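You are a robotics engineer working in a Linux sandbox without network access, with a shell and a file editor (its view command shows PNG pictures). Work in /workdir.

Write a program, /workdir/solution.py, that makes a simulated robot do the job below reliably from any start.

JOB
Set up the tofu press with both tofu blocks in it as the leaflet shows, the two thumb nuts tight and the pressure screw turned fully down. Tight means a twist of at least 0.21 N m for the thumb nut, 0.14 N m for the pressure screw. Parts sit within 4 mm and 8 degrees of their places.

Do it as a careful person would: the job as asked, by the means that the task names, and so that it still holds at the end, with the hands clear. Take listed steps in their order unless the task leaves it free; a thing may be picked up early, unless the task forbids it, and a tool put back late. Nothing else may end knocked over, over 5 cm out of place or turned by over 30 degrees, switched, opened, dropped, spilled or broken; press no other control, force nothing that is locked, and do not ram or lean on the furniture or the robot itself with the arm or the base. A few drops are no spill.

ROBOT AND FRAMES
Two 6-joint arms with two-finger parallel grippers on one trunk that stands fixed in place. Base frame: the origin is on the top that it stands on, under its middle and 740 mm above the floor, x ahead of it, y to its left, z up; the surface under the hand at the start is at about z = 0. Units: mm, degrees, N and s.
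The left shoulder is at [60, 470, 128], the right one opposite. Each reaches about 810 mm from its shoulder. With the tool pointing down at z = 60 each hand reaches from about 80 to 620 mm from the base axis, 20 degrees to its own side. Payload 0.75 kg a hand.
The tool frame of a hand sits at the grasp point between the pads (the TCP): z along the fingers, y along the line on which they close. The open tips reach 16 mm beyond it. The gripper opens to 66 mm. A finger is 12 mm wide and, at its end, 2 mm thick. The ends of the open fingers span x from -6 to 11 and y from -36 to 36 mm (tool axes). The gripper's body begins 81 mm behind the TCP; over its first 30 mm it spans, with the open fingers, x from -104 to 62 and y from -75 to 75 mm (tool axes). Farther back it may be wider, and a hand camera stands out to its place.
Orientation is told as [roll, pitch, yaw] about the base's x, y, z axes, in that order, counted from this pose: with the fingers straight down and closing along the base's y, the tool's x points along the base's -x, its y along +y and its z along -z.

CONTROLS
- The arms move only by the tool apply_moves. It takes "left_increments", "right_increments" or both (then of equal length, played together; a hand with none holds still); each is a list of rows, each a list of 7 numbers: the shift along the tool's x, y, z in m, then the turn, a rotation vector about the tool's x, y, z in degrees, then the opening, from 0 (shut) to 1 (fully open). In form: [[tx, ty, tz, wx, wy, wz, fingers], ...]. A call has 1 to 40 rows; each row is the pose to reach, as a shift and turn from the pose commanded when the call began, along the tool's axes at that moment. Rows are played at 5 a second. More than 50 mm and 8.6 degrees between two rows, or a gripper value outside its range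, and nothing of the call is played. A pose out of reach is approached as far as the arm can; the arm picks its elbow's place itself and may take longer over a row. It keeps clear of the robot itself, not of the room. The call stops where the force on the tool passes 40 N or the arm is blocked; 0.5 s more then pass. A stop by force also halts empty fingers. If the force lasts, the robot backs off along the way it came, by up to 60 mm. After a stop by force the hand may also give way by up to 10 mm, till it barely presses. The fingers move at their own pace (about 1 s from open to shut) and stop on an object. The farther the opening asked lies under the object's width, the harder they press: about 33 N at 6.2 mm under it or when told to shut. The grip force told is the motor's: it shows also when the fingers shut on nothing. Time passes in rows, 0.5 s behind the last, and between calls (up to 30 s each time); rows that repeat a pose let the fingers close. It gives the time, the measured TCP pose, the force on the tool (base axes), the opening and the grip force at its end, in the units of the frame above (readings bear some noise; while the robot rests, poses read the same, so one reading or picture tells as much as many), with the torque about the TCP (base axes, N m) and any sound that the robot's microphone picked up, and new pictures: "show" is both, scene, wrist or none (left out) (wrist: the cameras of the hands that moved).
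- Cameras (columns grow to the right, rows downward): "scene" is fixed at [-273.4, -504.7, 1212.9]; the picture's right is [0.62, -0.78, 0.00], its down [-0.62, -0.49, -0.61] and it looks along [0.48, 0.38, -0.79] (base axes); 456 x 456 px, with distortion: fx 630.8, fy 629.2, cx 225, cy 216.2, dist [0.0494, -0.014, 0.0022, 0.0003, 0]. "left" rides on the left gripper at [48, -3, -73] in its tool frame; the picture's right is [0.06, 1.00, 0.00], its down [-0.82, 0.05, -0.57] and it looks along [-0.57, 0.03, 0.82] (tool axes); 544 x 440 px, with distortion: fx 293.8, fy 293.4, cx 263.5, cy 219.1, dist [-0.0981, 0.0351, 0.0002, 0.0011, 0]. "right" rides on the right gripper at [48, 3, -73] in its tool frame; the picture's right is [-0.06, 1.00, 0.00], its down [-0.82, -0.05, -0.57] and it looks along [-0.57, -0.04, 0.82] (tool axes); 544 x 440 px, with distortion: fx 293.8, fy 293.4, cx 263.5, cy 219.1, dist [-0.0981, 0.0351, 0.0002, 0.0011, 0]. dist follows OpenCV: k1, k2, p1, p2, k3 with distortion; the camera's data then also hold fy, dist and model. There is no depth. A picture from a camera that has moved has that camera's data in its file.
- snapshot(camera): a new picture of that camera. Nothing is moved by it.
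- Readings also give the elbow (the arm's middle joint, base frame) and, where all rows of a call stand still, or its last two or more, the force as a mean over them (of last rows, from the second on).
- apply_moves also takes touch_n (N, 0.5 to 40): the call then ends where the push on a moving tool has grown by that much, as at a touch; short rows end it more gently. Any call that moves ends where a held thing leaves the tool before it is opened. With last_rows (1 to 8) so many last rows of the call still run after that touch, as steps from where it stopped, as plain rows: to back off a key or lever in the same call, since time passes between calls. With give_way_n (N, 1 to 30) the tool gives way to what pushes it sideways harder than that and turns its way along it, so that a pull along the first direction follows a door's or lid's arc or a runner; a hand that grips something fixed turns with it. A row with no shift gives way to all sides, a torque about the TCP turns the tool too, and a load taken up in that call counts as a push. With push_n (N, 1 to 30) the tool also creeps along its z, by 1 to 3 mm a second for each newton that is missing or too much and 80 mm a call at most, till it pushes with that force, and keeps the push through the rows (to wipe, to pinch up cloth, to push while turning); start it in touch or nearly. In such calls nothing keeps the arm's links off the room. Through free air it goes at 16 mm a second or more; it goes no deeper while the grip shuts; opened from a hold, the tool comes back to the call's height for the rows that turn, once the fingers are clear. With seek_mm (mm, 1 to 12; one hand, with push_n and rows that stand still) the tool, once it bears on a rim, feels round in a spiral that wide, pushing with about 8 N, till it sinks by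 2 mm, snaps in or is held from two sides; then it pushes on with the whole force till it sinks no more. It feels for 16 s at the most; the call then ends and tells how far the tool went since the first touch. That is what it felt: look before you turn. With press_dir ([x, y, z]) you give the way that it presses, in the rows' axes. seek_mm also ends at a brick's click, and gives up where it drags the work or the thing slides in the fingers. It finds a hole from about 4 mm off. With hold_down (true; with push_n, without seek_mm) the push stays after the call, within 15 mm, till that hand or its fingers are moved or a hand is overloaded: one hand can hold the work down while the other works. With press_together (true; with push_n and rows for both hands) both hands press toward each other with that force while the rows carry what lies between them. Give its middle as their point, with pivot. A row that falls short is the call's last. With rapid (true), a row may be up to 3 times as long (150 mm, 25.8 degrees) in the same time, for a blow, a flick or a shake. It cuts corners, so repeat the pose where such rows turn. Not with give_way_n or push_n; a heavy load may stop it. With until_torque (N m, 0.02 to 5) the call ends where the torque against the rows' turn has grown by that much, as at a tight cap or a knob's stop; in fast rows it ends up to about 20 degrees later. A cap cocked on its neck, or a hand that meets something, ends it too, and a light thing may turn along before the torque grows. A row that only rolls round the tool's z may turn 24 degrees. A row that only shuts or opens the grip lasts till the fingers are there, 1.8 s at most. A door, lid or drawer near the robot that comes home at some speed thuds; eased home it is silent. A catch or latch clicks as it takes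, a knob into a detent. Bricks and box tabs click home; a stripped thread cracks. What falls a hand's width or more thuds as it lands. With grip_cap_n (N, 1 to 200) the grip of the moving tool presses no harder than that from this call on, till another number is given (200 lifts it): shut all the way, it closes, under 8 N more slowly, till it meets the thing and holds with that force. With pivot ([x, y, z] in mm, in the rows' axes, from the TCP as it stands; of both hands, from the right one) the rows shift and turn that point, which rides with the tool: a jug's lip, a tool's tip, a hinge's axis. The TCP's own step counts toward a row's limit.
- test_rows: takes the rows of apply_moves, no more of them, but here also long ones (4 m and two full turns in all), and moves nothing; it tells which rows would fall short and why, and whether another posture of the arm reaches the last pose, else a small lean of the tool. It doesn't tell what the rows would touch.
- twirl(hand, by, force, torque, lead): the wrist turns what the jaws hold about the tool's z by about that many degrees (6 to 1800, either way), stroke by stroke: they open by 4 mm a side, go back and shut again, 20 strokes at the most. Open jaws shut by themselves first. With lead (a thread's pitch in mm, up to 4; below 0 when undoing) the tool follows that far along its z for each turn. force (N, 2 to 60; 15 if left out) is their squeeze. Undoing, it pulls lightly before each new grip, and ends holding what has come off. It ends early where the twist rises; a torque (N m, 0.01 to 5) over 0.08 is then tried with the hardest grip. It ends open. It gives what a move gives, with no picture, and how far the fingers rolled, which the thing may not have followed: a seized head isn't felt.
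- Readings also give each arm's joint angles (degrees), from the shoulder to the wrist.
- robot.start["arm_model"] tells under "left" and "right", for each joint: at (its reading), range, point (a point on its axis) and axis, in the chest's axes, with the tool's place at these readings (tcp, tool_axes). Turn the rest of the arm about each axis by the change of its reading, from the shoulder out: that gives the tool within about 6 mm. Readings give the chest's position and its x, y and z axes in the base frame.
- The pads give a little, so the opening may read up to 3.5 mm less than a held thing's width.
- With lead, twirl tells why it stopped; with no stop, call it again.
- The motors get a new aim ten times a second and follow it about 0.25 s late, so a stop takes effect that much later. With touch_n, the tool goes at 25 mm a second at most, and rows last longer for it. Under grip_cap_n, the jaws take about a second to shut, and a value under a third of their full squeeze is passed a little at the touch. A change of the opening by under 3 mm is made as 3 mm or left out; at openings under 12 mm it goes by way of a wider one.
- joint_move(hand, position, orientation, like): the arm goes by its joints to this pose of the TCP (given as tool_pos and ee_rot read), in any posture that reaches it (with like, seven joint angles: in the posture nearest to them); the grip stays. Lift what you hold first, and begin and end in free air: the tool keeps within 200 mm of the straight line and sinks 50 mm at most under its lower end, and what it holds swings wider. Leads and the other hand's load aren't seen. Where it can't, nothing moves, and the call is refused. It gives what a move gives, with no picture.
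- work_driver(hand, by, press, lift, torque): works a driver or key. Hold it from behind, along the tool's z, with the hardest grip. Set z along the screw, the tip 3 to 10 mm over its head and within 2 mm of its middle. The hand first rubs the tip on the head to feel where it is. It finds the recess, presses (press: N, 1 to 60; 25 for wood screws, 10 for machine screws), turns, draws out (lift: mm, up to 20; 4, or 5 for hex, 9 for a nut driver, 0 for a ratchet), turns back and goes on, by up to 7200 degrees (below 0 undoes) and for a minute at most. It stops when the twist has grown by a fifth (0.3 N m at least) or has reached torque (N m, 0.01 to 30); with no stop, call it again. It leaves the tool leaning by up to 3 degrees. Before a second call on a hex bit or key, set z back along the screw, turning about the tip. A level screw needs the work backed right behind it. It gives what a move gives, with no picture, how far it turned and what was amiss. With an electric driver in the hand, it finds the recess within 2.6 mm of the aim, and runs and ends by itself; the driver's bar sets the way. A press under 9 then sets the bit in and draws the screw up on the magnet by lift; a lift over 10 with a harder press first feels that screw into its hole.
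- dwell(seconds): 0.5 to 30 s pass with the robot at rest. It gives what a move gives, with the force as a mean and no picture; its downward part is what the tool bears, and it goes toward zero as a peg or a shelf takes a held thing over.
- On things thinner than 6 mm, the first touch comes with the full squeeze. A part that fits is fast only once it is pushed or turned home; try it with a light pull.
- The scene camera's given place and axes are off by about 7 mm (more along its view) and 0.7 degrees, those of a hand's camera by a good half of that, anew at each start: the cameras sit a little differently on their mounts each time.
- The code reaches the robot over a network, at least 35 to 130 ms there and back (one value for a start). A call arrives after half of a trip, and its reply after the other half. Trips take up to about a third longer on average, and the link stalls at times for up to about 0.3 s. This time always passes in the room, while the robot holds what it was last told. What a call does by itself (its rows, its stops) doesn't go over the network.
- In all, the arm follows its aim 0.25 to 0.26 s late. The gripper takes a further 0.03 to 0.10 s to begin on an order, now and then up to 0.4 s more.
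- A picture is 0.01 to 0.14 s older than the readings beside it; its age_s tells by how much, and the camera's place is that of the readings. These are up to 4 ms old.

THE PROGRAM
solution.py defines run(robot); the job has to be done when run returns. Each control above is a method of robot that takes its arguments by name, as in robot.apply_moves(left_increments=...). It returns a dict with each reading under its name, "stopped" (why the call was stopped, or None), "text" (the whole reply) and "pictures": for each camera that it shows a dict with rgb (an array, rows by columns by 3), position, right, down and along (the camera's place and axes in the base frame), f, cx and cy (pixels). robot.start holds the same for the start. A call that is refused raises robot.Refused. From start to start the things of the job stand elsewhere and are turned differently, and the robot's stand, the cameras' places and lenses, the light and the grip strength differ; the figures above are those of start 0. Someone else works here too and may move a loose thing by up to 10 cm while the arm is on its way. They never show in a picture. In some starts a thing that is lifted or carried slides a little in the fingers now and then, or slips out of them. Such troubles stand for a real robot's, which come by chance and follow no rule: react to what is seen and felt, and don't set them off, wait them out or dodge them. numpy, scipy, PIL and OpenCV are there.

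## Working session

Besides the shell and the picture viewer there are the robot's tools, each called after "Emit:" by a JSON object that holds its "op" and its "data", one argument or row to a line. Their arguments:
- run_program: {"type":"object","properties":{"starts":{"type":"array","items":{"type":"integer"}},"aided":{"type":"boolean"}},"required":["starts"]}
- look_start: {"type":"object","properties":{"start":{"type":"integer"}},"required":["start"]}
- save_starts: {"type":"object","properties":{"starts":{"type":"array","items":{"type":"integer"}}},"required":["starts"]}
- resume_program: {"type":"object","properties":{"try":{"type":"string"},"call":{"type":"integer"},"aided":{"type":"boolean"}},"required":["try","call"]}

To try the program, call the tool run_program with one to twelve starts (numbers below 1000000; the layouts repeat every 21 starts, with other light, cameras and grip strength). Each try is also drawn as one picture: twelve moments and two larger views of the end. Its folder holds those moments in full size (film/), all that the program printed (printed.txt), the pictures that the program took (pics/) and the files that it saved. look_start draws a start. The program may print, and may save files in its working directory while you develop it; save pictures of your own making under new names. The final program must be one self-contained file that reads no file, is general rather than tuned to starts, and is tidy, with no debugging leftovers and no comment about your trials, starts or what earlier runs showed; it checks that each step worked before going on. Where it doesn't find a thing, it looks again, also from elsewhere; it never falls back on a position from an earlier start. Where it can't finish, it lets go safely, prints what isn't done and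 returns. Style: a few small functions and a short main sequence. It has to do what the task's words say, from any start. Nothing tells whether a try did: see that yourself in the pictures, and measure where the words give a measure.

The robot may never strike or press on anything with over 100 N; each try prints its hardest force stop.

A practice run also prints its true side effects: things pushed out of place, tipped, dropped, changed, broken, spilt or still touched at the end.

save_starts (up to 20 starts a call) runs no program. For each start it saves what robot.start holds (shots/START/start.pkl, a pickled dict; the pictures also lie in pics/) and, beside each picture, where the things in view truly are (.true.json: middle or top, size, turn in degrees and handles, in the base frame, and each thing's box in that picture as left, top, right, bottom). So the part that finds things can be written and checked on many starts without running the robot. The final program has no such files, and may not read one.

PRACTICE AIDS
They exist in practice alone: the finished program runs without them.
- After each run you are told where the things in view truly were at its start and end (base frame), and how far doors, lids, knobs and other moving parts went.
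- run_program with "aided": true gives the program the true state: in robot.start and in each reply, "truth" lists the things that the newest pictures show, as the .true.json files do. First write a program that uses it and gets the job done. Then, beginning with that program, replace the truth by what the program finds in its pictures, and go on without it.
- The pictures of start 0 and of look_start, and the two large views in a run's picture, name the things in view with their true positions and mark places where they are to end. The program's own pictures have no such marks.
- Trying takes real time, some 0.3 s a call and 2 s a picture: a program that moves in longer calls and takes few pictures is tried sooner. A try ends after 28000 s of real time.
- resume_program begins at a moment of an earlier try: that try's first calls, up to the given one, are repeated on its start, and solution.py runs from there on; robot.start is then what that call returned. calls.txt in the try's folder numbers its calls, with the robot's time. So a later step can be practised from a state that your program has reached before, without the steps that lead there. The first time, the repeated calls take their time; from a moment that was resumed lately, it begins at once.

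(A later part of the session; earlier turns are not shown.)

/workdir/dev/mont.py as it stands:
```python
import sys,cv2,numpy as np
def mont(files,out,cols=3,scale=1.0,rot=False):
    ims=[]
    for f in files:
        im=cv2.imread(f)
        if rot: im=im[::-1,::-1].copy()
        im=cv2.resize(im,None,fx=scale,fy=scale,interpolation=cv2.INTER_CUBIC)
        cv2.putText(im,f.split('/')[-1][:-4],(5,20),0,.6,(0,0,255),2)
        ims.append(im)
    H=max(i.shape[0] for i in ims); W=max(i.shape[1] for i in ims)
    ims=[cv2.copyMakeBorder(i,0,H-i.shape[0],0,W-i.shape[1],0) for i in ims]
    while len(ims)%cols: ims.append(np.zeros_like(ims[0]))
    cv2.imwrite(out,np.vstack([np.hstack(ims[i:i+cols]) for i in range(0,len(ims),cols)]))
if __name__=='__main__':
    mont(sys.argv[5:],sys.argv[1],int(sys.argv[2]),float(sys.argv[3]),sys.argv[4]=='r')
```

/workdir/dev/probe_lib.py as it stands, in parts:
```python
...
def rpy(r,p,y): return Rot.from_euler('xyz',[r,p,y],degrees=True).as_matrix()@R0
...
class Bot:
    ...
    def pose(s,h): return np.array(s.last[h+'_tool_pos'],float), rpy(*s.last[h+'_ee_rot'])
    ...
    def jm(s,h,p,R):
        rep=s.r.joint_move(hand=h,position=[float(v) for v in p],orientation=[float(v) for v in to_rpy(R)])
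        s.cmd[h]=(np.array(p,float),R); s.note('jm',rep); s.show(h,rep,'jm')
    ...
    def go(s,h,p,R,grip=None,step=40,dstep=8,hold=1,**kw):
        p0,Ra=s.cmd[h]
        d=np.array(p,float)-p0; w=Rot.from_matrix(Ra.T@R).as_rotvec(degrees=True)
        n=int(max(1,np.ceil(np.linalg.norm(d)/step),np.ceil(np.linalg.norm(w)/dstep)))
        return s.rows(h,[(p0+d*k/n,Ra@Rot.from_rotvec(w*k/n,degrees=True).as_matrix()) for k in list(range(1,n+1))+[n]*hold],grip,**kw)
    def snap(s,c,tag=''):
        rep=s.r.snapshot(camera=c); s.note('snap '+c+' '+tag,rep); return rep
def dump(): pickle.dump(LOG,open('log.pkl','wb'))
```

```bash
cd /workdir; cat runs/004_start0/printed.txt; ls runs/004_start0/pics/*.png
```

```text
jm left [250. 350. 250.] err [ 0.3 -2.7 -3.2] [ 0.4  0.7 -0. ] [2.1, -2.8, 2.5] 66.1 0.0
jm right [ 300. -100.  220.] err [-0.9 -2.5 -6. ] [-1.   0.7  0.2] [-2.1, -3.9, -1.9] 66.1 0.0
dwell right [ 300. -100.  220.] err [-0.5 -1.9 -7.1] [-0.9  0.7  0.1] [-1.8, -3.1, -0.1] 66.1 0.0
dwell right [ 300. -100.  220.] err [-0.4 -1.7 -7.3] [-0.9  0.7  0.1] [-1.3, -2.8, 0.6] 66.1 0.0
dwell right [ 300. -100.  220.] err [-0.4 -1.6 -7.4] [-0.9  0.7  0.1] [-1.7, -1.5, 0.0] 66.1 0.1
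step right [300. -99. 220.] err [-0.4 -2.5 -7.4] [-0.9  0.7  0.1] [-3.5, -3.0, -0.9] 66.1 0.0
step right [300. -98. 220.] err [-0.1 -2.9 -8.6] [-1.   0.8  0.1] [-3.8, -5.8, -2.1] 66.1 0.1
step right [300. -97. 220.] err [ 0.9 -2.5 -7.4] [-1.   0.8  0. ] [-3.8, -6.5, -3.2] 66.1 0.1
step right [300. -96. 220.] err [ 0.9 -3.4 -7.3] [-1.   0.8  0. ] [-4.6, -5.9, -3.1] 66.1 0.1
step right [300. -94. 220.] err [ 0.8 -3.3 -7.5] [-1.   0.8 -0.1] [-3.5, -6.8, -3.2] 66.1 0.1
step right [300. -92. 220.] err [ 1.2 -3.8 -8.6] [-1.   0.8 -0.1] [-3.4, -6.3, -2.4] 66.1 0.0
step right [300. -90. 220.] err [ 1.2 -3.5 -7.8] [-1.   0.8 -0.1] [-3.9, -6.4, -2.6] 66.1 0.0
step right [300. -92. 220.] err [ 1.2 -1.3 -7.8] [-1.   0.8 -0.1] [0.0, 0.4, 0.7] 66.1 0.0
step right [300. -94. 220.] err [ 1.1  0.6 -8.7] [-1.   0.8 -0.1] [2.6, 2.3, 2.8] 66.1 0.1
step right [300. -96. 220.] err [  0.8   1.9 -11.4] [-1.3  1.  -0.1] [3.0, 6.4, 1.7] 66.1 0.1
step right [300. -98. 220.] err [ -0.2   2.5 -14.3] [-1.6  1.2 -0.1] [4.7, 8.2, 3.1] 66.1 0.0
step right [ 300. -100.  220.] err [ -0.8   2.9 -14.4] [-1.6  1.2 -0.1] [4.4, 6.9, 1.9] 66.1 0.1
step right [ 300. -102.  220.] err [ -0.1   2.8 -14.6] [-1.6  1.2 -0.1] [4.4, 7.0, 2.2] 66.1 0.0
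step right [ 300. -104.  220.] err [ -1.    2.9 -14.3] [-1.6  1.2 -0.1] [3.9, 6.7, 2.9] 66.1 0.2
step right [ 300. -106.  220.] err [ -0.2   2.8 -14.1] [-1.6  1.2 -0.1] [4.4, 7.6, 2.0] 66.1 0.2
step right [ 300. -108.  220.] err [ -0.4   2.5 -13.6] [-1.6  1.2 -0.1] [3.9, 6.8, 3.3] 66.1 0.1
step right [ 300. -110.  220.] err [ -0.4   2.3 -13.1] [-1.5  1.1 -0.1] [4.2, 7.3, 1.9] 66.1 0.1
step right [ 300. -105.  220.] err [ -0.3  -2.4 -12.6] [-1.4  1.1 -0.1] [-1.8, -3.7, -3.2] 66.1 0.0
step right [ 300. -100.  220.] err [ 1.1 -3.7 -8.8] [-1.   0.8 -0.1] [-2.9, -6.7, -2.3] 66.1 0.2
step right [ 300. -100.  221.] err [ 1.  -3.6 -9. ] [-1.   0.8 -0.1] [-4.0, -5.9, -3.4] 66.1 0.1
step right [ 300. -100.  222.] err [ 1.1 -3.5 -7.8] [-1.   0.8 -0.1] [-3.1, -6.0, -2.2] 66.1 0.1
step right [ 300. -100.  223.] err [ 1.1 -3.3 -8.5] [-1.   0.8 -0.1] [-3.8, -6.5, -3.1] 66.1 0.0
step right [ 300. -100.  224.] err [ 1.3 -2.6 -8.6] [-1.   0.8 -0.1] [-3.6, -5.3, -4.5] 66.1 0.0
step right [ 300. -100.  226.] err [ 1.1 -2.9 -9.2] [-1.   0.8 -0.1] [-3.1, -4.6, -3.1] 66.1 0.1
step right [ 300. -100.  228.] err [ 1.1 -2.7 -8.4] [-1.   0.8 -0.1] [-3.9, -7.1, -3.3] 66.1 0.1
step right [ 300. -100.  230.] err [ 0.8 -3.1 -9.5] [-1.1  0.9 -0.1] [-3.6, -6.4, -3.3] 66.1 0.1
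step right [ 300. -100.  228.] err [ 1.1 -2.6 -7.4] [-1.   0.8 -0.1] [-1.1, -4.3, -1.6] 66.1 0.0
step right [ 300. -100.  226.] err [ 1.5 -1.7 -5.8] [-0.8  0.7 -0.1] [0.9, -0.2, 1.6] 66.1 0.0
step right [ 300. -100.  224.] err [ 2.  -1.4 -5.2] [-0.6  0.6 -0.1] [1.0, 2.5, 2.9] 66.1 0.0
step right [ 300. -100.  222.] err [ 2.3 -0.9 -4.5] [-0.6  0.5 -0.1] [1.7, 0.4, 2.4] 66.1 0.2
step right [ 300. -100.  220.] err [ 1.8 -1.2 -5.9] [-0.7  0.6 -0.1] [1.6, 2.4, 2.1] 66.1 0.2
step right [ 300. -100.  218.] err [ 2.  -0.8 -5.4] [-0.7  0.6 -0.1] [2.4, 1.6, 2.0] 66.1 0.1
step right [ 300. -100.  216.] err [ 1.8 -1.2 -5.7] [-0.7  0.6 -0.1] [2.7, 2.4, 2.2] 66.1 0.1
step right [ 300. -100.  214.] err [ 1.8 -1.1 -7.1] [-0.8  0.7 -0.1] [3.0, 2.9, 3.1] 66.1 0.0
step right [ 300. -100.  212.] err [ 1.6 -1.1 -7.5] [-0.9  0.7 -0.1] [1.9, 2.2, 1.8] 66.1 0.1
step right [ 300. -100.  210.] err [ 1.8 -0.7 -5.9] [-0.8  0.6 -0.1] [1.7, 1.0, 1.9] 66.1 0.1
step right [ 300. -100.  215.] err [  0.7  -2.5 -10.8] [-1.2  1.  -0.1] [-2.1, -3.9, -2.4] 66.1 0.0
step right [ 300. -100.  220.] err [ 0.5 -2.5 -9.9] [-1.2  0.9 -0.1] [-3.2, -5.4, -2.6] 66.1 0.0
ret right [ 300. -100.  220.] err [  1.4  -0.1 -15.1] [-1.6  1.2  0.1] [5.3, 7.3, 2.1] 66.1 0.0
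ret right [ 300. -100.  220.] err [-2.  -2.9 -8.8] [-1.   0.8 -0.3] [-4.0, -6.4, -4.0] 66.1 0.0
ret right [ 300. -100.  220.] err [ -0.4   1.9 -14.9] [-1.6  1.2 -0.2] [5.1, 7.0, 2.5] 66.1 0.1
ret right [ 300. -100.  220.] err [ 0.5 -2.5 -8.5] [-1.   0.8  0. ] [-3.3, -6.7, -2.2] 66.1 0.1
ret right [ 300. -100.  220.] err [ 2.  -0.1 -8.6] [-1.1  0.9  0. ] [3.2, 4.1, 2.0] 66.1 0.0
ret right [ 300. -100.  220.] err [  0.2  -2.  -14.9] [-1.7  1.3 -0.1] [-1.5, -1.7, -3.1] 66.1 0.1
jm right [ 300. -100.  220.] err [  0.2  -1.9 -14.7] [-1.7  1.3 -0.1] [-0.5, -1.0, -2.2] 66.1 0.0
jm right [ 300. -100.  223.] err [  0.5  -2.2 -15.3] [-1.7  1.3 -0.1] [-1.7, -1.7, -2.9] 66.1 0.0
go right [ 250. -300.  250.] err [ 0.6  2.4 -4.7] [-0.5  0.8 -0.1] [2.1, 4.3, 1.9] 66.1 0.0
go left [200.7  69.3 220. ] err [-0.7  3.4 -6.7] [ 1.3  0.4 -0.1] [-2.0, 6.7, -3.0] 66.1 0.0
go left [200.7  69.3 115. ] err [ 0.1  1.2 -3.5] [ 0.6  0.1 -0.1] [0.2, 0.2, 2.2] 66.1 0.0
go left [200.7  69.3 100. ] err [ 0.3  1.2 -2.2] [ 0.6  0.1 -0.1] [-0.1, 0.4, 1.7] 66.1 0.1
go left [200.7  69.3 100. ] err [-0.7 -2.2 -2.8] [-0.2  0.1 -0.2] [0.2, -2.6, 2.3] 14.8 33.4
go left [188.7  69.3 100. ] err [11.  -2.2 -2.8] [-0.2 -0.4  0.5] [6.4, -8.8, 4.5] 14.8 33.4
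go left [176.7  69.3 100. ] err [22.2 -1.9 -2.7] [-0.6 -1.2  1.7] [11.7, -15.2, 3.4] 14.8 32.8
go left [164.7  69.3 100. ] err [29.7  1.  -3. ] [-0.3 -1.6  2.5] [14.8, -12.7, 2.7] 14.8 33.4
go left [152.7  69.3 100. ] err [34.8  3.5 -3.2] [ 0.1 -1.9  3.1] [13.7, -7.6, 3.5] 14.8 33.2
go left [140.7  69.3 100. ] err [37.2  4.9 -3.3] [ 0.3 -2.   3.4] [16.2, -4.4, 4.7] 14.8 33.1
go left [140.7  69.3 100. ] err [-1.8  1.9 -7.3] [ 1.2  0.3 -0.2] [-0.5, -0.4, -0.6] 65.5 0.2
go left [140.7  69.3 230. ] err [ -1.7  -0.1 -15.7] [ 2.3  0.5 -0.2] [-0.7, 0.0, -2.6] 65.5 0.0
runs/004_start0/pics/000_left.png
runs/004_start0/pics/000_right.png
runs/004_start0/pics/000_scene.png
runs/004_start0/pics/071_left.png
runs/004_start0/pics/073_left.png
runs/004_start0/pics/076_left.png
runs/004_start0/pics/084_left.png
runs/004_start0/pics/085_scene.png
```

```bash
cd /workdir; cat >> dev/probe_lib.py <<'E'
def reach(h,p,R):
    W=np.array(p)-199.75*R[:,2]-[60,470 if h=='left' else -470,128]
    d=np.linalg.norm(W); phi=np.arctan2(W[1],W[0])
    if d>595 or d<200: return False
    r=np.hypot(*W[:2]); L1,L2=305.85,300.
    a=np.arctan2(r,W[2]); up=a-np.arccos((L1*L1+d*d-L2*L2)/(2*L1*d)); fo=a+np.arccos((L2*L2+d*d-L1*L1)/(2*L2*d))
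    M=Rot.from_euler('ZY',[phi,fo]).as_matrix().T@R
    q=Rot.from_matrix(M).as_euler('ZYZ',degrees=True)
    return q[1]<122 and abs(q[2])<165 and abs(q[0])<100
E
cat > dev/p3.py <<'E'
def run(robot):
    b=Bot(robot)
    T={}
    for t in robot.start['truth']: T.setdefault(t['name'],[]).append(t)
    base=T['tofu press base'][0]
    c=np.array(base['centre'][:2]+[18.])
    rng=np.random.default_rng(1)
    try:
        D=rpy(0,0,0)
        b.jm('left',[250,400,280],D); b.jm('right',[250,-400,280],D)
        for h,tg in (('left',[c]*24+[np.array(T[n][0]['centre']) for n in ['tofu mold']*5+['drip pan']*4+['tofu block']*2]),
                     ('right',[c]*24+[np.array(T[n][0]['centre']) for n in ['pressing plate']*3+['cross bar']*3+['nylon washer']*3+['pressure screw']*4])):
            for i,t in enumerate(tg):
                while True:
                    R=rpy(rng.uniform(-15,15),rng.uniform(-15,20),rng.uniform(-180,180))
                    cam=R@[48,0,-73]; d=R@[-.3,0,.95]
                    p=t-d*(rng.uniform(230,330) if i<24 else rng.uniform(170,260))-cam+[*rng.uniform(-20,20,2),0]
                    if reach(h,p,R) and p[2]>(175 if i<24 or abs(p[1])<190 else 105) and p[0]<500 and p[0]>150: break
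                try:
                    b.jm(h,p,R); b.go(h,p,R,quiet=True); b.snap(h)
                except robot.Refused as e: print('refused',e)
            b.jm(h,[250,400 if h=='left' else -400,280],D)
        a=np.radians(base['yaw']); posts=[c[:2]+s*92*np.array([np.cos(a),np.sin(a)]) for s in(1,-1)]
        post=min(posts,key=lambda p:p[0])
        h='left'
        b.go(h,[*post,220],D)
        b.go(h,[*post,80],D,step=20)
        b.go(h,[*post,80],D,grip=0,hold=0)
        for k in range(1,6):
            rep=b.go(h,[post[0]-12*k,post[1]-30*k,80],D,step=5)
            if rep['stopped']: break
        b.snap('scene')
        p=b.pose(h)[0]; b.go(h,p,D,step=10); b.go(h,p,D,grip=1); b.go(h,p+[0,0,150],D)
    finally:
        dump()
E
cat dev/probe_lib.py dev/p3.py > solution.py
```

```text
(no output)
```

Emit:
{"op": "run_program", "data": {
  "starts": [0,2],
  "aided": true
}}

```text
start 0: the program ran to its end; ended at 255 s after 232 calls; force stops 0; side effects: none; picture: runs/005_start0/film.png
truly, at the start (base frame, mm): tofu press base middle [290.0, 47.0, 71.0], turned -14.0 degrees; drip pan middle [257.0, 359.0, 14.0], turned 81.0 degrees; tofu mold middle [366.0, 327.0, 35.0], turned -90.0 degrees; tofu block middle [461.0, 372.0, 24.0], turned -90.0 degrees; tofu block middle [471.0, 295.0, 24.0], turned -139.0 degrees; pressing plate middle [263.0, -250.0, 19.0], turned -90.0 degrees; cross bar middle [333.0, -250.0, 12.0], turned -90.0 degrees; nylon washer middle [431.0, -180.0, 15.0], turned -90.0 degrees; nylon washer middle [431.0, -240.0, 15.0], turned -90.0 degrees; thumb nut middle [497.0, -170.0, 12.0], turned 57.0 degrees; thumb nut middle [385.0, -218.0, 12.0], turned 11.0 degrees; pressure screw middle [513.0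, -337.0, 24.0], turned 29.0 degrees; blue prep tray middle [358.0, 317.0, 6.0], turned -90.0 degrees; beige prep tray middle [366.0, -250.0, 15.0], turned -90.0 degrees; tofu press leaflet middle [641.0, -15.0, 133.0], turned -91.0 degrees; napkin middle [322.0, 564.0, 17.0], its own corners [[263.0, 627.0, 1.0], [244.0, 487.0, 1.0], [401.0, 498.0, 1.0], [384.0, 644.0, 1.0]], 25% lying open
truly, at the end (base frame, mm): tofu press base middle [259.0, -23.0, 71.0], turned 25.0 degrees; drip pan middle [257.0, 359.0, 14.0], turned 81.0 degrees; tofu mold middle [366.0, 327.0, 35.0], turned -90.0 degrees; tofu block middle [461.0, 372.0, 24.0], turned -90.0 degrees; tofu block middle [471.0, 295.0, 24.0], turned -139.0 degrees; pressing plate middle [263.0, -250.0, 19.0], turned -90.0 degrees; cross bar middle [333.0, -250.0, 12.0], turned -90.0 degrees; nylon washer middle [431.0, -180.0, 15.0], turned -90.0 degrees; nylon washer middle [431.0, -240.0, 15.0], turned -90.0 degrees; thumb nut middle [497.0, -170.0, 12.0], turned 57.0 degrees; thumb nut middle [385.0, -218.0, 12.0], turned 11.0 degrees; pressure screw middle [513.0, -337.0, 24.0], turned 29.0 degrees; beige prep tray middle [366.0, -250.0, 15.0], turned -90.0 degrees
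right [ 260.2 -262.7  118.5] err [-1.4  0.2 -5.4] [-0.9  0.9  0.2] [3.0, 3.5, 0.7] 66.1 0.1
jm right [ 290.9 -259.   190.7] err [-2.8 -1.6 -6. ] [-0.6  0.8  0.7] [-4.3, -2.8, -1.2] 66.1 0.1
jm right [ 221.2 -283.4  168.6] err [ 0.5 -0.8 -3.5] [-0.8  0.9  0.2] [2.5, 3.0, 1.2] 66.1 0.0
jm right [ 318.  -206.4  167.7] err [-4.3 -1.3 -6.7] [-0.7  0.7 -0.1] [-3.1, -3.7, -1.8] 66.1 0.2
jm right [ 352.4 -275.3  183.9] err [-0.6  0.5 -8.6] [-0.8  1.   0.5] [6.2, 2.4, 0.8] 66.1 0.0
jm right [ 359.3 -229.7  122.9] err [-0.8 -2.7 -3.6] [-0.5  0.9  0.3] [-0.7, -1.2, 1.3] 66.1 0.1
jm right [ 446.3 -224.3  147.6] err [-4.4 -0.4 -8.3] [-1.1  1.2 -0.2] [-6.6, -2.0, -2.4] 66.1 0.0
jm right [ 354.9 -210.4  172.5] err [  0.7  -1.4 -10.1] [-1.2  1.2  0.1] [5.8, 2.9, 0.9] 66.1 0.1
jm right [ 469.5 -200.9  147.4] err [-2.6  0.2 -8.4] [-1.   1.  -0.1] [-9.3, -5.4, -2.7] 66.1 0.0
jm right [ 493.2 -348.8  134.4] err [ -1.8   1.7 -13.4] [-0.6  1.7  0.9] [5.8, 1.4, -0.9] 66.1 0.1
jm right [ 492.5 -292.5  125.3] err [-2.7 -2.6 -8.4] [-0.2  1.2  0.2] [-5.8, -4.1, -1.0] 66.1 0.1
jm right [ 484.9 -340.5  128.4] err [ -1.5   0.8 -13. ] [-0.7  1.8 -0.1] [5.9, 3.3, -1.0] 66.1 0.0
jm right [ 469.4 -303.6  157.9] err [-3.  -2.3 -8.6] [-0.4  0.9 -0.6] [-6.2, -3.4, -1.0] 66.1 0.0
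jm right [ 250. -400.  280.] err [ 1.7  1.4 -3.4] [-0.4  0.4  0.7] [3.4, 1.9, 2.4] 66.1 0.1
go left [200.7  69.3 220. ] err [-0.   3.4 -8.1] [ 1.5  0.3 -0.1] [-1.4, 6.3, -2.7] 66.1 0.0
go left [200.7  69.3  80. ] err [ 1.   1.5 -3.3] [ 0.7  0.1 -0.2] [-0.2, -0.4, 2.9] 66.1 0.2
go left [200.7  69.3  80. ] err [-0.6 -2.1 -3.6] [-0.1  0.1 -0.2] [0.6, -1.2, 1.5] 14.8 33.0
go left [188.7  39.3  80. ] err [ 6.9 13.5 -4.8] [2.4 0.4 1. ] [-3.3, 18.1, 7.6] 15.4 33.3
go left [176.7   9.3  80. ] err [ 8.5 11.1 -5.3] [2.  0.1 0.9] [-1.6, 16.7, 4.7] 15.1 33.0
go left [164.7 -20.7  80. ] err [14.7 11.8 -5.5] [ 2.  -0.2  1.5] [-0.3, 18.0, 5.8] 15.1 32.8
go left [152.7 -50.7  80. ] err [23.2 13.5 -5.9] [ 2.2 -0.5  2.1] [1.9, 18.5, 4.6] 15.1 33.8
go left [140.7 -80.7  80. ] err [31.5 13.  -6.1] [ 2.2 -0.7  2.7] [2.7, 22.3, 4.2] 15.1 33.0
go left [172.2 -67.7  73.9] err [0.2 0.7 0.2] [ 0.4 -0.2  0.4] [1.2, -4.1, 11.4] 14.8 33.2
go left [172.2 -67.7  73.9] err [-1.   1.3 -8.9] [0.8 0.2 0.1] [0.7, -2.7, 1.7] 65.8 0.1
go left [172.2 -67.7 223.9] err [ -1.1   1.6 -47.9] [ 1.3  0.3 -0. ] [-1.9, 5.6, -1.1] 65.8 0.0 left hand out of reach, approached as far as the arm can: row 4 (row 4: the arm is stretched; short by 38.0 mm and 0.0 degrees)

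start 2: the program ran to its end; ended at 258 s after 232 calls; force stops 0; side effects: none; picture: runs/005_start2/film.png
truly, at the start (base frame, mm): tofu press base middle [315.0, -2.0, 71.0], turned -175.0 degrees; drip pan middle [248.0, 300.0, 14.0], turned -82.0 degrees; tofu mold middle [360.0, 274.0, 35.0], turned 103.0 degrees; tofu block middle [419.0, 397.0, 24.0], turned 7.0 degrees; tofu block middle [450.0, 283.0, 24.0], turned -82.0 degrees; pressing plate middle [258.0, -239.0, 19.0], turned -93.0 degrees; cross bar middle [328.0, -243.0, 12.0], turned -93.0 degrees; nylon washer middle [429.0, -178.0, 15.0], turned -93.0 degrees; nylon washer middle [426.0, -237.0, 15.0], turned -93.0 degrees; thumb nut middle [417.0, -348.0, 12.0], turned -172.0 degrees; thumb nut middle [479.0, -240.0, 12.0], turned -93.0 degrees; pressure screw middle [472.0, -305.0, 24.0], turned -136.0 degrees; beige prep tray middle [361.0, -244.0, 15.0], turned -93.0 degrees; blue prep tray middle [343.0, 303.0, 6.0], turned -82.0 degrees; tofu press leaflet middle [650.0, 92.0, 133.0], turned -90.0 degrees
truly, at the end (base frame, mm): tofu press base middle [293.0, -26.0, 71.0], turned -163.0 degrees; drip pan middle [248.0, 300.0, 14.0], turned -82.0 degrees; tofu mold middle [360.0, 274.0, 35.0], turned 103.0 degrees; tofu block middle [419.0, 397.0, 24.0], turned 7.0 degrees; tofu block middle [450.0, 283.0, 24.0], turned -82.0 degrees; pressing plate middle [266.0, -275.0, 19.0], turned -87.0 degrees; cross bar middle [335.0, -270.0, 12.0], turned -87.0 degrees; thumb nut middle [435.0, -366.0, 12.0], turned -166.0 degrees; thumb nut middle [485.0, -251.0, 12.0], turned -87.0 degrees; pressure screw middle [483.0, -315.0, 24.0], turned 141.0 degrees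; beige prep tray middle [368.0, -268.0, 15.0], turned -87.0 degrees; blue prep tray middle [343.0, 303.0, 6.0], turned -82.0 degrees; tofu press leaflet middle [650.0, 92.0, 133.0], turned -90.0 degrees
, -0.6] 66.0 0.0
jm right [ 332.7 -268.8  168.5] err [ -4.8  -1.  -12.8] [-1.2  1.9  0.7] [0.3, 0.4, -2.7] 66.0 0.0
jm right [ 312.6 -232.   148.7] err [-1.5 -3.8 -6. ] [-0.8  1.   0.2] [-4.4, -3.0, -2.2] 66.0 0.2
jm right [ 349.2 -250.   117.8] err [-1.9  0.4 -9.1] [-0.9  1.1  1.1] [4.2, 2.3, 0.7] 66.0 0.1
jm right [ 426.9 -200.5  143.4] err [-2.4 -4.7 -8.5] [-1.   1.3 -0.7] [-5.8, -3.9, -1.7] 66.0 0.1
jm right [ 425.2 -210.1  183.8] err [-1.4 -3.6 -8.1] [-0.6  1.2 -0.8] [-7.3, -4.9, -2.4] 66.0 0.2
jm right [ 400.2 -197.7  148. ] err [  1.1  -1.3 -12. ] [-1.3  1.6 -0.1] [4.6, 4.2, 1.1] 66.0 0.0
jm right [ 454.6 -256.   150.5] err [-5.1  0.5 -9.1] [-0.6  1.3  0.6] [-6.6, -3.5, -1.6] 66.0 0.0
jm right [ 488.1 -327.2  138.9] err [-4.6  0.3 -9. ] [-0.5  1.4 -0.1] [-5.7, -0.5, -0.3] 66.0 0.1
jm right [ 477.5 -287.8  141. ] err [-2.3 -3.5 -8.2] [-0.5  1.  -0.6] [-6.1, -4.2, -1.4] 66.0 0.0
jm right [ 493.2 -263.7  147.6] err [-2.7 -2.9 -8.7] [-0.3  1.6  0.3] [-8.2, -5.8, -1.4] 66.0 0.0
jm right [ 250. -400.  280.] err [ 1.7  1.5 -2.5] [-0.4  0.4  0.7] [3.5, 0.6, 2.5] 66.0 0.1
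go left [223.4 -10.  220. ] err [ 1.5  2.  -9.7] [ 1.5  0.6 -0.1] [-3.8, 9.8, -4.6] 66.0 0.1
go left [223.4 -10.   80. ] err [ 1.7  2.1 -4.1] [ 0.7  0.3 -0. ] [2.0, -0.8, 2.0] 66.0 0.1
go left [223.4 -10.   80. ] err [ 1.5  0.6 -4.4] [ 0.4  0.2 -0. ] [1.4, -0.9, 4.8] 14.8 22.0
go left [211.4 -40.   80. ] err [12.5 13.3 -5.7] [2.2 0.3 1.2] [-2.2, 19.4, 6.3] 15.0 21.4
go left [199.4 -70.   80. ] err [23.2 17.6 -7. ] [2.9 0.1 2.2] [-1.0, 26.1, 5.4] 15.2 21.9
go left [ 187.4 -100.    80. ] err [33.2 16.5 -7.5] [ 2.8 -0.3  3. ] [1.3, 21.6, 3.4] 15.2 21.8
go left [ 175.4 -130.    80. ] err [45.1 43.5 -7.3] [ 2.6 -0.4  3.2] [3.5, 15.7, 6.9] 15.0 21.9 left hand out of reach, approached as far as the arm can: row 2 (row 2: the arm is stretched; short by 6.0 mm and 0.0 degrees)
go left [ 163.4 -160.    80. ] err [57.1 72.1 -7.2] [ 2.4 -0.4  3.3] [4.9, 13.3, 7.7] 15.0 22.4 left hand out of reach, approached as far as the arm can: row 1 (row 1: the arm is stretched; short by 3.0 mm and 0.0 degrees)
go left [220.5 -87.9  72.8] err [-14.8  36.3  -1.6] [-2.   0.8 -3.4] [-4.2, -21.0, 7.5] 15.0 21.7
go left [220.5 -87.9  72.8] err [ 1.3 48.1 -4.7] [-0.2  0.5 -1.9] [-3.1, -5.0, 6.7] 66.0 0.1
go left [220.5 -87.9 222.8] err [ 22.   56.  -17.6] [1.2 0.3 0.1] [-1.8, 4.2, -0.8] 66.0 0.1 left hand out of reach, approached as far as the arm can: row 4 (row 4: the arm is stretched; short by 6.0 mm and 0.0 degrees)
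```

```bash
ls /workdir/runs
```

```text
002_start1
003_start0
004_start0
005_start0
005_start2
```

```bash
cd /workdir; P=runs/005_start0/pics; L=($(ls $P/*_left.png | tail -n +2)); R=($(ls $P/*_right.png | tail -n +2)); python3 dev/mont.py dev/m1.png 4 0.9 n ${L[@]:0:4} ${L[@]:24:8} ; python3 dev/mont.py dev/m2.png 4 0.9 n ${R[@]:25:12}
```

```text
(no output)
```

View /workdir/dev/m1.png

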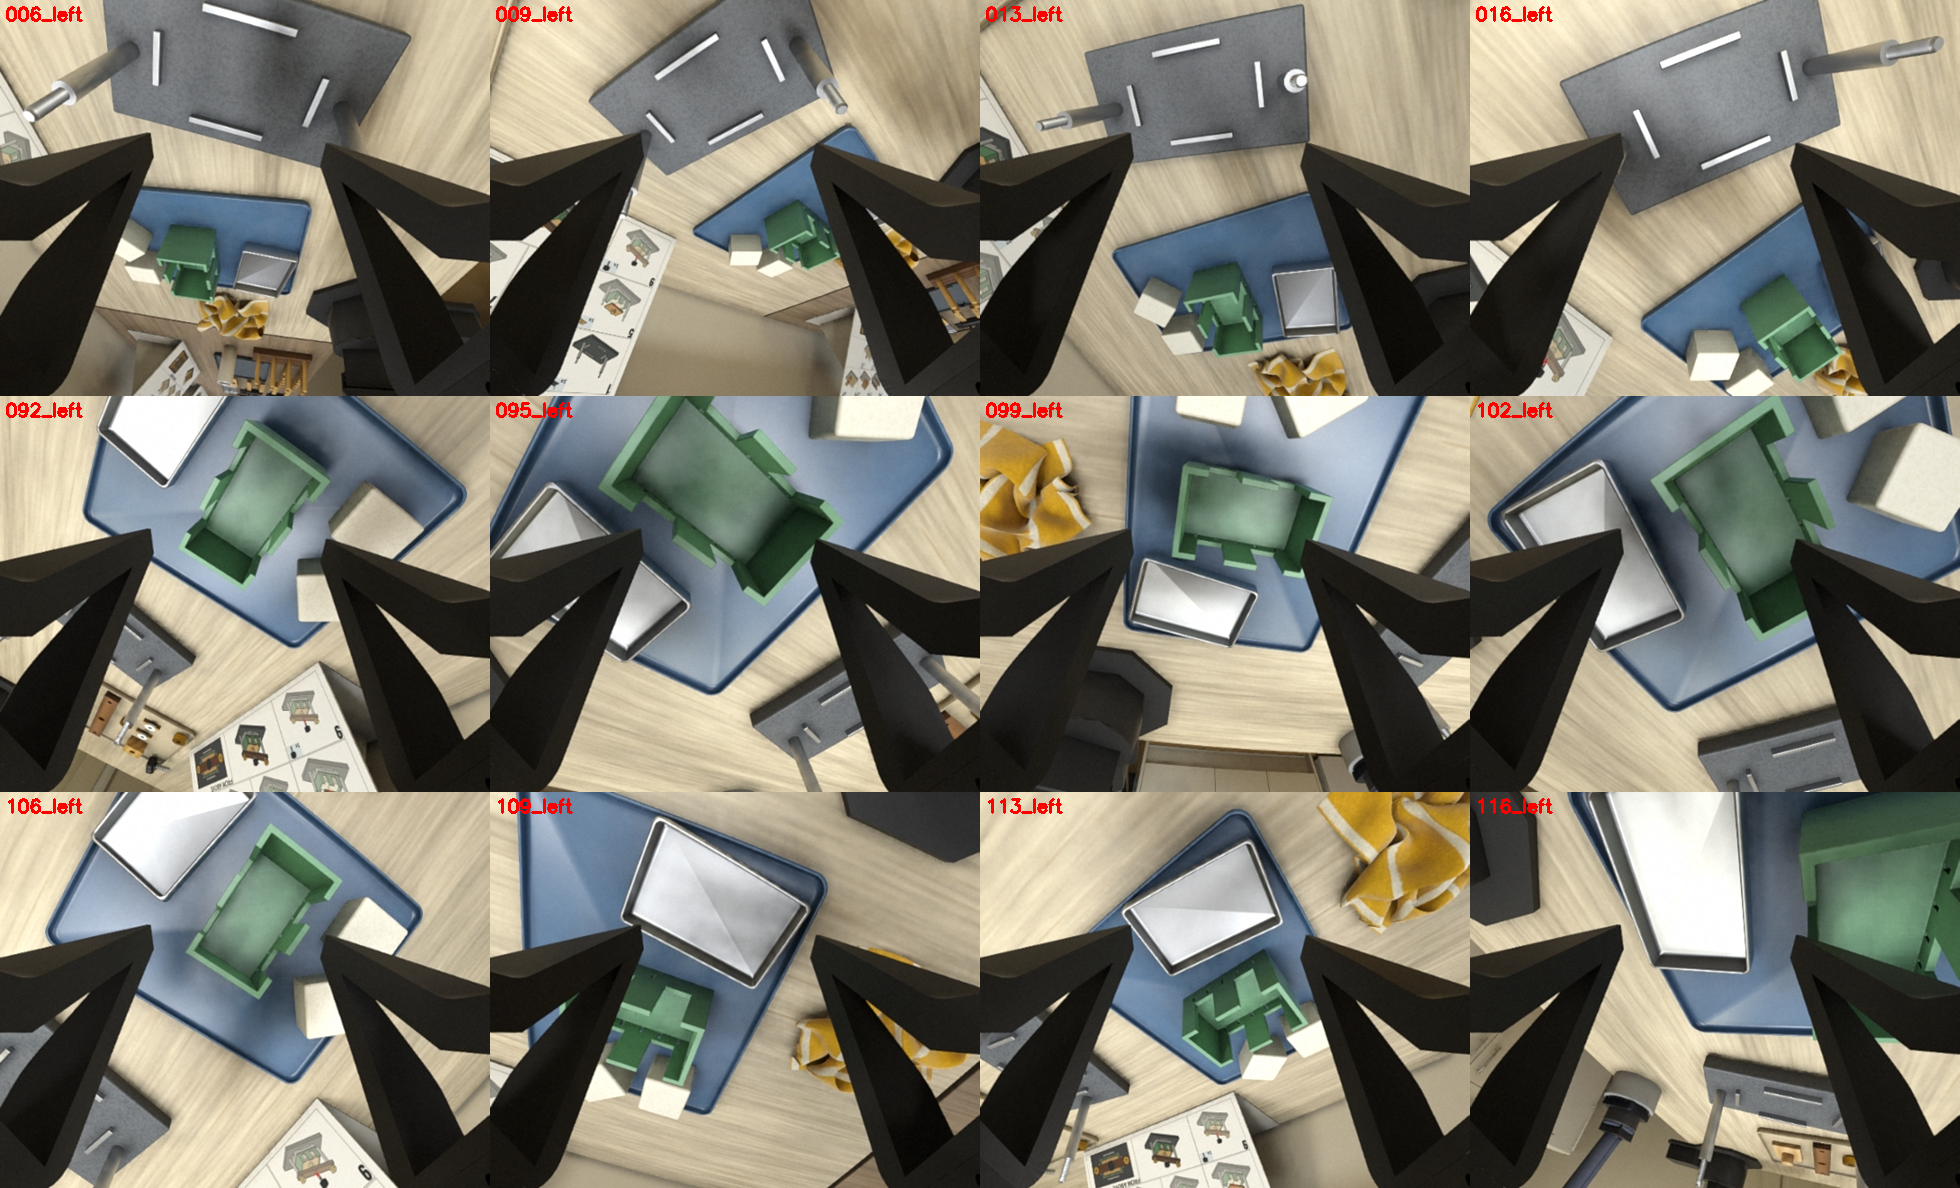

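View /workdir/dev/m2.png

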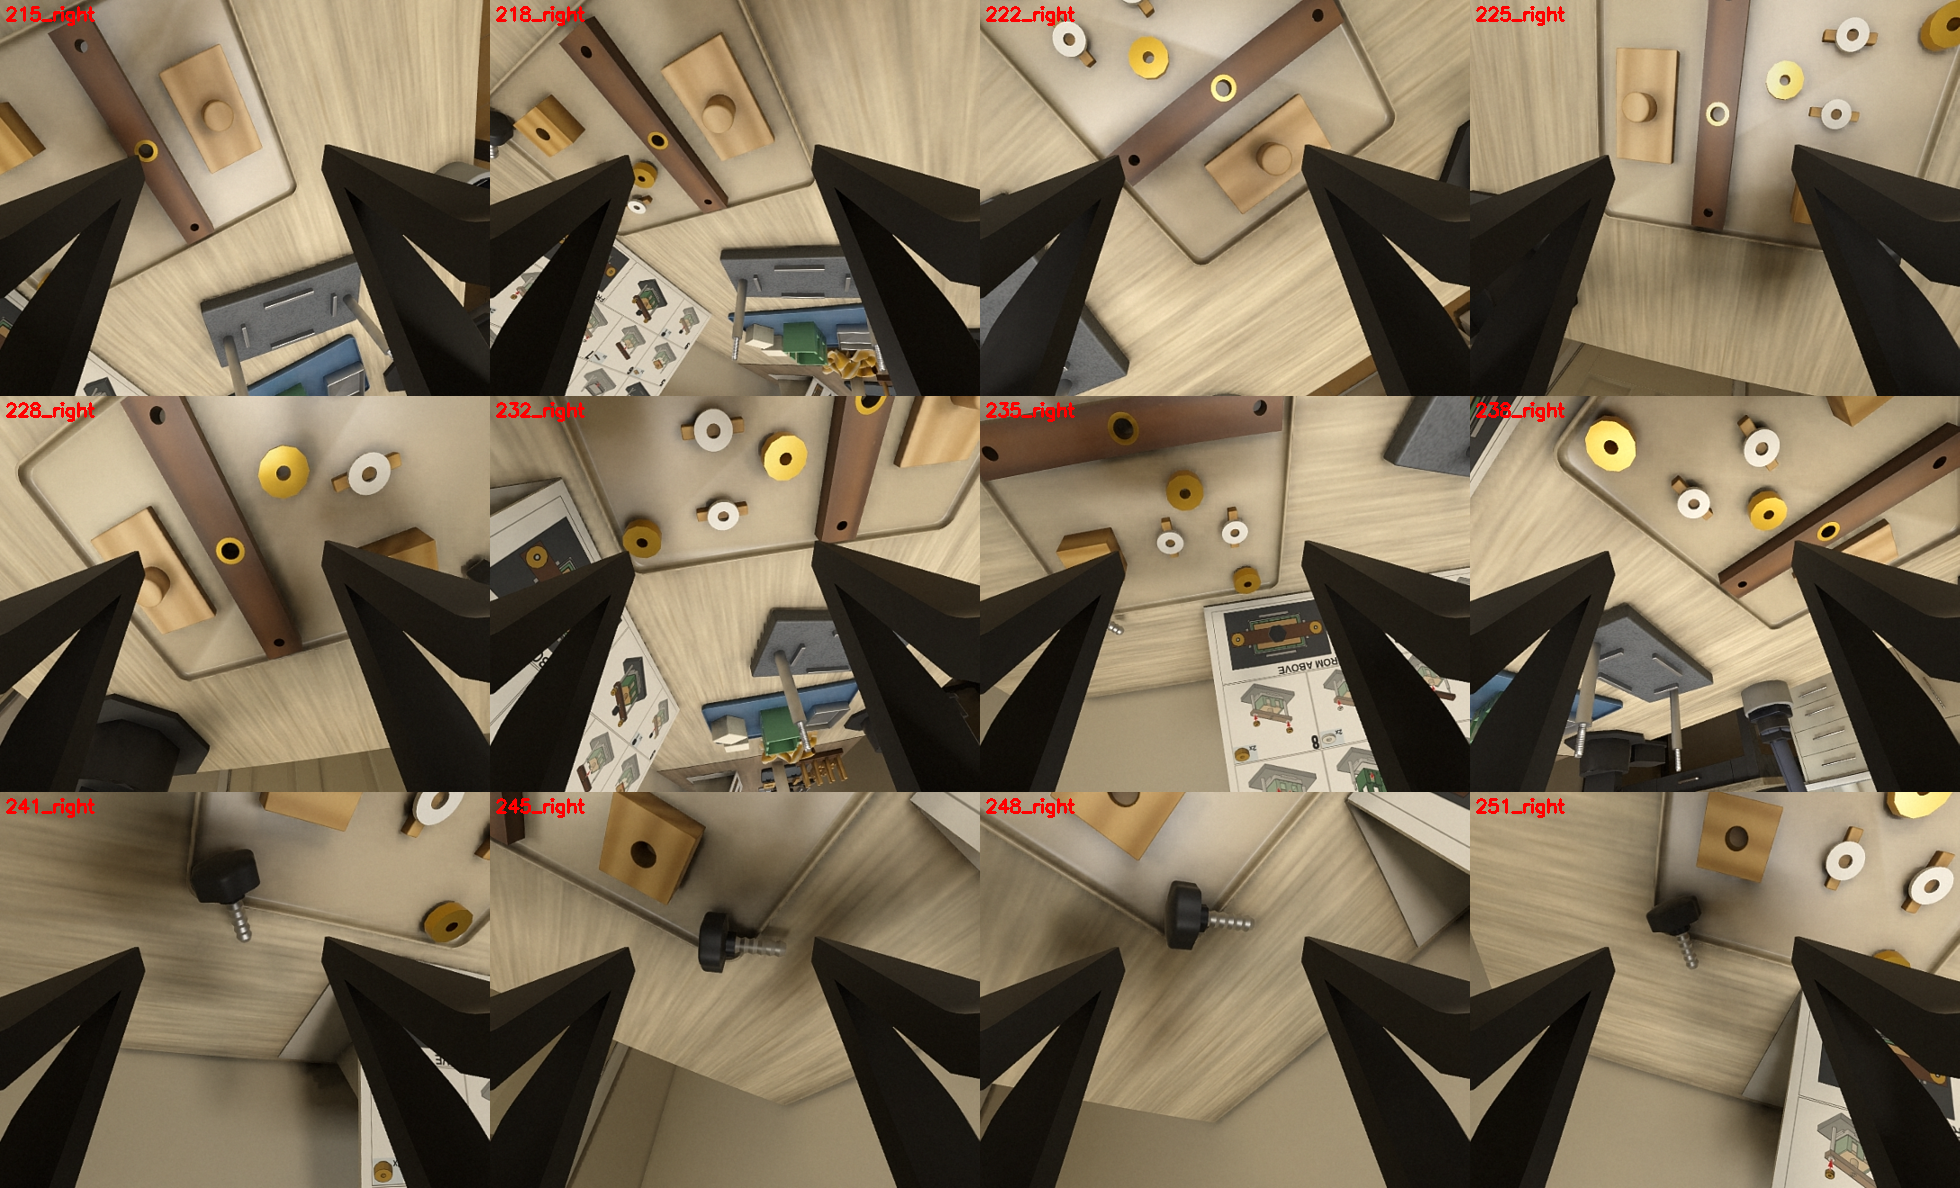

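```bash
cd /workdir; cat > dev/p4.py <<'E'
def run(robot):
    b=Bot(robot)
    try:
        for h,y in (('left',400),('right',-400)):
            b.jm(h,[200,y/4,200],rpy(0,10,np.sign(y)*-150))
            for g in (1,.83,.6,.45,.36,.25,.1,0):
                p,R=b.cmd[h]; b.go(h,p,R,grip=g,hold=0); b.snap(h)
            b.jm(h,[250,y,280],rpy(0,0,0))
    finally:
        dump()
E
cat dev/probe_lib.py dev/p4.py > solution.py
```

```text
(no output)
```

Emit:
{"op": "run_program", "data": {
  "starts": [0,2]
}}

```text
start 0: the program ran to its end; ended at 25 s after 36 calls; force stops 0; side effects: none; picture: runs/006_start0/film.png
truly, at the start (base frame, mm): tofu press base middle [290.0, 47.0, 71.0], turned -14.0 degrees; drip pan middle [257.0, 359.0, 14.0], turned 81.0 degrees; tofu mold middle [366.0, 327.0, 35.0], turned -90.0 degrees; tofu block middle [461.0, 372.0, 24.0], turned -90.0 degrees; tofu block middle [471.0, 295.0, 24.0], turned -139.0 degrees; pressing plate middle [263.0, -250.0, 19.0], turned -90.0 degrees; cross bar middle [333.0, -250.0, 12.0], turned -90.0 degrees; nylon washer middle [431.0, -180.0, 15.0], turned -90.0 degrees; nylon washer middle [431.0, -240.0, 15.0], turned -90.0 degrees; thumb nut middle [497.0, -170.0, 12.0], turned 57.0 degrees; thumb nut middle [385.0, -218.0, 12.0], turned 11.0 degrees; pressure screw middle [513.0, -337.0, 24.0], turned 29.0 degrees; blue prep tray middle [358.0, 317.0, 6.0], turned -90.0 degrees; beige prep tray middle [366.0, -250.0, 15.0], turned -90.0 degrees; tofu press leaflet middle [641.0, -15.0, 133.0], turned -91.0 degrees; napkin middle [322.0, 564.0, 17.0], its own corners [[263.0, 627.0, 1.0], [244.0, 487.0, 1.0], [401.0, 498.0, 1.0], [384.0, 644.0, 1.0]],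 25% lying open
truly, at the end (base frame, mm): tofu press base middle [290.0, 47.0, 71.0], turned -14.0 degrees; drip pan middle [257.0, 359.0, 14.0], turned 81.0 degrees; tofu mold middle [366.0, 327.0, 35.0], turned -90.0 degrees; tofu block middle [461.0, 372.0, 24.0], turned -90.0 degrees; tofu block middle [471.0, 295.0, 24.0], turned -139.0 degrees; pressing plate middle [263.0, -250.0, 19.0], turned -90.0 degrees; cross bar middle [333.0, -250.0, 12.0], turned -90.0 degrees; nylon washer middle [431.0, -180.0, 15.0], turned -90.0 degrees; nylon washer middle [431.0, -240.0, 15.0], turned -90.0 degrees; thumb nut middle [497.0, -170.0, 12.0], turned 57.0 degrees; thumb nut middle [385.0, -218.0, 12.0], turned 11.0 degrees; blue prep tray middle [358.0, 317.0, 6.0], turned -90.0 degrees; napkin middle [322.0, 564.0, 17.0], its own corners [[263.0, 627.0, 1.0], [244.0, 487.0, 1.0], [401.0, 498.0, 1.0], [384.0, 644.0, 1.0]], 25% lying open; beige prep tray middle [366.0, -250.0, 15.0], turned -90.0 degrees
jm left [200. 100. 200.] err [  0.8  -1.  -10.8] [1.5 0.6 0.5] [1.4, -6.2, 1.6] 66.1 0.0
go left [200. 100. 200.] err [  0.6  -0.6 -11. ] [1.5 0.7 0.4] [2.5, -6.6, 1.5] 66.1 0.1
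go left [200. 100. 200.] err [  0.6  -0.5 -11. ] [1.5 0.7 0.2] [1.1, -4.3, -0.5] 55.1 0.1
go left [200. 100. 200.] err [  0.7  -0.3 -11. ] [1.5 0.7 0.2] [0.7, -3.6, -0.5] 40.0 0.0
go left [200. 100. 200.] err [  0.6  -0.2 -11. ] [1.5 0.7 0.2] [1.6, -3.7, 0.8] 29.9 0.1
go left [200. 100. 200.] err [  0.5   0.1 -10.9] [1.6 0.7 0.2] [0.4, -2.3, -0.3] 24.1 0.0
go left [200. 100. 200.] err [  0.6   0.2 -10.8] [1.6 0.7 0.2] [1.1, -1.9, 0.5] 17.1 0.2
go left [200. 100. 200.] err [  0.9   0.  -10.7] [1.4 0.5 0.3] [0.9, -4.7, 0.6] 6.1 0.1
go left [200. 100. 200.] err [  0.8   0.3 -10.6] [1.5 0.5 0.3] [1.2, -2.4, -1.0] 0.0 26.1
jm left [250. 400. 280.] err [ 2.  -0.9 -2.6] [ 0.2  0.7 -0.7] [3.3, -2.0, 1.9] 0.0 25.9
jm right [ 200. -100.  200.] err [  1.6   0.4 -11.2] [-1.4  0.7 -0.9] [1.8, 6.2, 0.6] 66.1 0.1
go right [ 200. -100.  200.] err [  1.3   0.5 -11.1] [-1.6  0.4 -0.6] [2.4, 4.5, -0.1] 66.1 0.1
go right [ 200. -100.  200.] err [  1.3   0.6 -11.4] [-1.5  0.4 -0.6] [2.3, 6.5, 1.6] 55.1 0.1
go right [ 200. -100.  200.] err [  0.7   0.1 -11.4] [-1.5  0.7 -0.4] [0.4, 3.3, 0.1] 40.0 0.2
go right [ 200. -100.  200.] err [  0.8   0.3 -11.3] [-1.5  0.6 -0.4] [0.8, 5.7, 0.8] 29.9 0.1
go right [ 200. -100.  200.] err [  0.7   0.7 -11.4] [-1.4  0.6 -0.2] [1.5, 6.2, 1.4] 24.1 0.0
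go right [ 200. -100.  200.] err [  1.1   0.  -11.1] [-1.6  0.4 -0.2] [0.9, 3.8, 0.1] 17.1 0.0
go right [ 200. -100.  200.] err [  0.   -0.4 -11.2] [-1.7  0.6 -0.2] [0.4, 1.7, -0.2] 6.1 0.0
go right [ 200. -100.  200.] err [  0.   -0.4 -11.1] [-1.7  0.6 -0.2] [0.5, 1.2, -0.8] 0.0 25.6
jm right [ 250. -400.  280.] err [ 1.7  0.7 -2.7] [-0.3  0.6  0.4] [3.3, 0.6, 2.9] 0.0 26.0

start 2: the program ran to its end; ended at 25 s after 36 calls; force stops 0; side effects: none; picture: runs/006_start2/film.png
truly, at the start (base frame, mm): tofu press base middle [315.0, -2.0, 71.0], turned -175.0 degrees; drip pan middle [248.0, 300.0, 14.0], turned -82.0 degrees; tofu mold middle [360.0, 274.0, 35.0], turned 103.0 degrees; tofu block middle [419.0, 397.0, 24.0], turned 7.0 degrees; tofu block middle [450.0, 283.0, 24.0], turned -82.0 degrees; pressing plate middle [258.0, -239.0, 19.0], turned -93.0 degrees; cross bar middle [328.0, -243.0, 12.0], turned -93.0 degrees; nylon washer middle [429.0, -178.0, 15.0], turned -93.0 degrees; nylon washer middle [426.0, -237.0, 15.0], turned -93.0 degrees; thumb nut middle [417.0, -348.0, 12.0], turned -172.0 degrees; thumb nut middle [479.0, -240.0, 12.0], turned -93.0 degrees; pressure screw middle [472.0, -305.0, 24.0], turned -136.0 degrees; beige prep tray middle [361.0, -244.0, 15.0], turned -93.0 degrees; blue prep tray middle [343.0, 303.0, 6.0], turned -82.0 degrees; tofu press leaflet middle [650.0, 92.0, 133.0], turned -90.0 degrees
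truly, at the end (base frame, mm): tofu press base middle [315.0, -2.0, 71.0], turned -175.0 degrees; drip pan middle [248.0, 300.0, 14.0], turned -82.0 degrees; tofu mold middle [360.0, 274.0, 35.0], turned 103.0 degrees; tofu block middle [419.0, 397.0, 24.0], turned 7.0 degrees; tofu block middle [450.0, 283.0, 24.0], turned -82.0 degrees; pressing plate middle [258.0, -239.0, 19.0], turned -93.0 degrees; cross bar middle [328.0, -243.0, 12.0], turned -93.0 degrees; nylon washer middle [429.0, -178.0, 15.0], turned -93.0 degrees; nylon washer middle [426.0, -237.0, 15.0], turned -93.0 degrees; thumb nut middle [417.0, -348.0, 12.0], turned -172.0 degrees; blue prep tray middle [343.0, 303.0, 6.0], turned -82.0 degrees; napkin middle [322.0, 564.0, 17.0], its own corners [[263.0, 627.0, 1.0], [244.0, 487.0, 1.0], [401.0, 498.0, 1.0], [384.0, 644.0, 1.0]], 25% lying open; beige prep tray middle [361.0, -244.0, 15.0], turned -93.0 degrees
jm left [200. 100. 200.] err [  1.7  -0.9 -11. ] [1.6 0.5 0.6] [2.3, -7.4, 1.4] 66.0 0.1
go left [200. 100. 200.] err [  1.7  -0.8 -11. ] [1.7 0.4 0.6] [2.5, -7.1, 1.9] 66.0 0.0
go left [200. 100. 200.] err [  1.5  -0.5 -11. ] [1.8 0.5 0.5] [1.7, -4.8, 0.4] 55.0 0.0
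go left [200. 100. 200.] err [  0.8  -1.  -10.8] [1.5 0.6 0.4] [1.6, -6.7, 1.6] 40.0 0.0
go left [200. 100. 200.] err [  1.4  -0.5 -10.3] [1.5 0.4 0.4] [2.1, -5.9, 1.6] 30.0 0.0
go left [200. 100. 200.] err [  1.3  -0.4 -10.3] [1.5 0.4 0.4] [1.7, -3.3, -0.4] 24.0 0.1
go left [200. 100. 200.] err [  1.2  -0.3 -10.3] [1.5 0.4 0.3] [1.2, -4.3, 0.1] 17.0 0.0
go left [200. 100. 200.] err [  1.2  -0.3 -10.3] [1.5 0.4 0.3] [1.3, -2.3, 0.3] 6.0 0.0
go left [200. 100. 200.] err [  1.1  -0.2 -10.2] [1.5 0.4 0.3] [0.9, -4.2, 0.2] 0.0 17.1
jm left [250. 400. 280.] err [ 1.  -1.3 -1.9] [ 0.5  0.5 -0.6] [1.9, -2.1, 2.7] 0.0 17.0
jm right [ 200. -100.  200.] err [  2.    0.9 -11.1] [-1.4  0.7 -0.7] [2.0, 6.7, 2.0] 66.0 0.0
go right [ 200. -100.  200.] err [  1.9   0.8 -10.8] [-1.3  0.7 -0.7] [2.1, 6.0, 1.4] 66.0 0.0
go right [ 200. -100.  200.] err [  2.4   0.5 -10.7] [-1.4  0.6 -0.6] [1.9, 4.6, 0.0] 55.0 0.2
go right [ 200. -100.  200.] err [  1.8   0.6 -10.6] [-1.5  0.4 -0.5] [1.6, 4.8, 1.4] 40.0 0.2
go right [ 200. -100.  200.] err [  1.5   0.5 -10.6] [-1.4  0.5 -0.3] [1.3, 5.8, 0.4] 30.0 0.0
go right [ 200. -100.  200.] err [  1.9   0.3 -10.5] [-1.5  0.4 -0.3] [2.0, 5.5, 0.1] 24.0 0.0
go right [ 200. -100.  200.] err [  1.4   0.5 -10.7] [-1.4  0.5 -0.2] [1.7, 5.4, 0.8] 17.0 0.1
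go right [ 200. -100.  200.] err [  1.7   0.1 -10.6] [-1.5  0.4 -0.2] [2.2, 4.7, -0.2] 6.0 0.0
go right [ 200. -100.  200.] err [  1.1   0.  -10.6] [-1.5  0.5 -0.2] [1.2, 3.1, -0.5] 0.0 17.2
jm right [ 250. -400.  280.] err [ 2.1  1.4 -2.2] [-0.3  0.5  0.7] [2.2, 1.6, 2.1] 0.0 17.3
```

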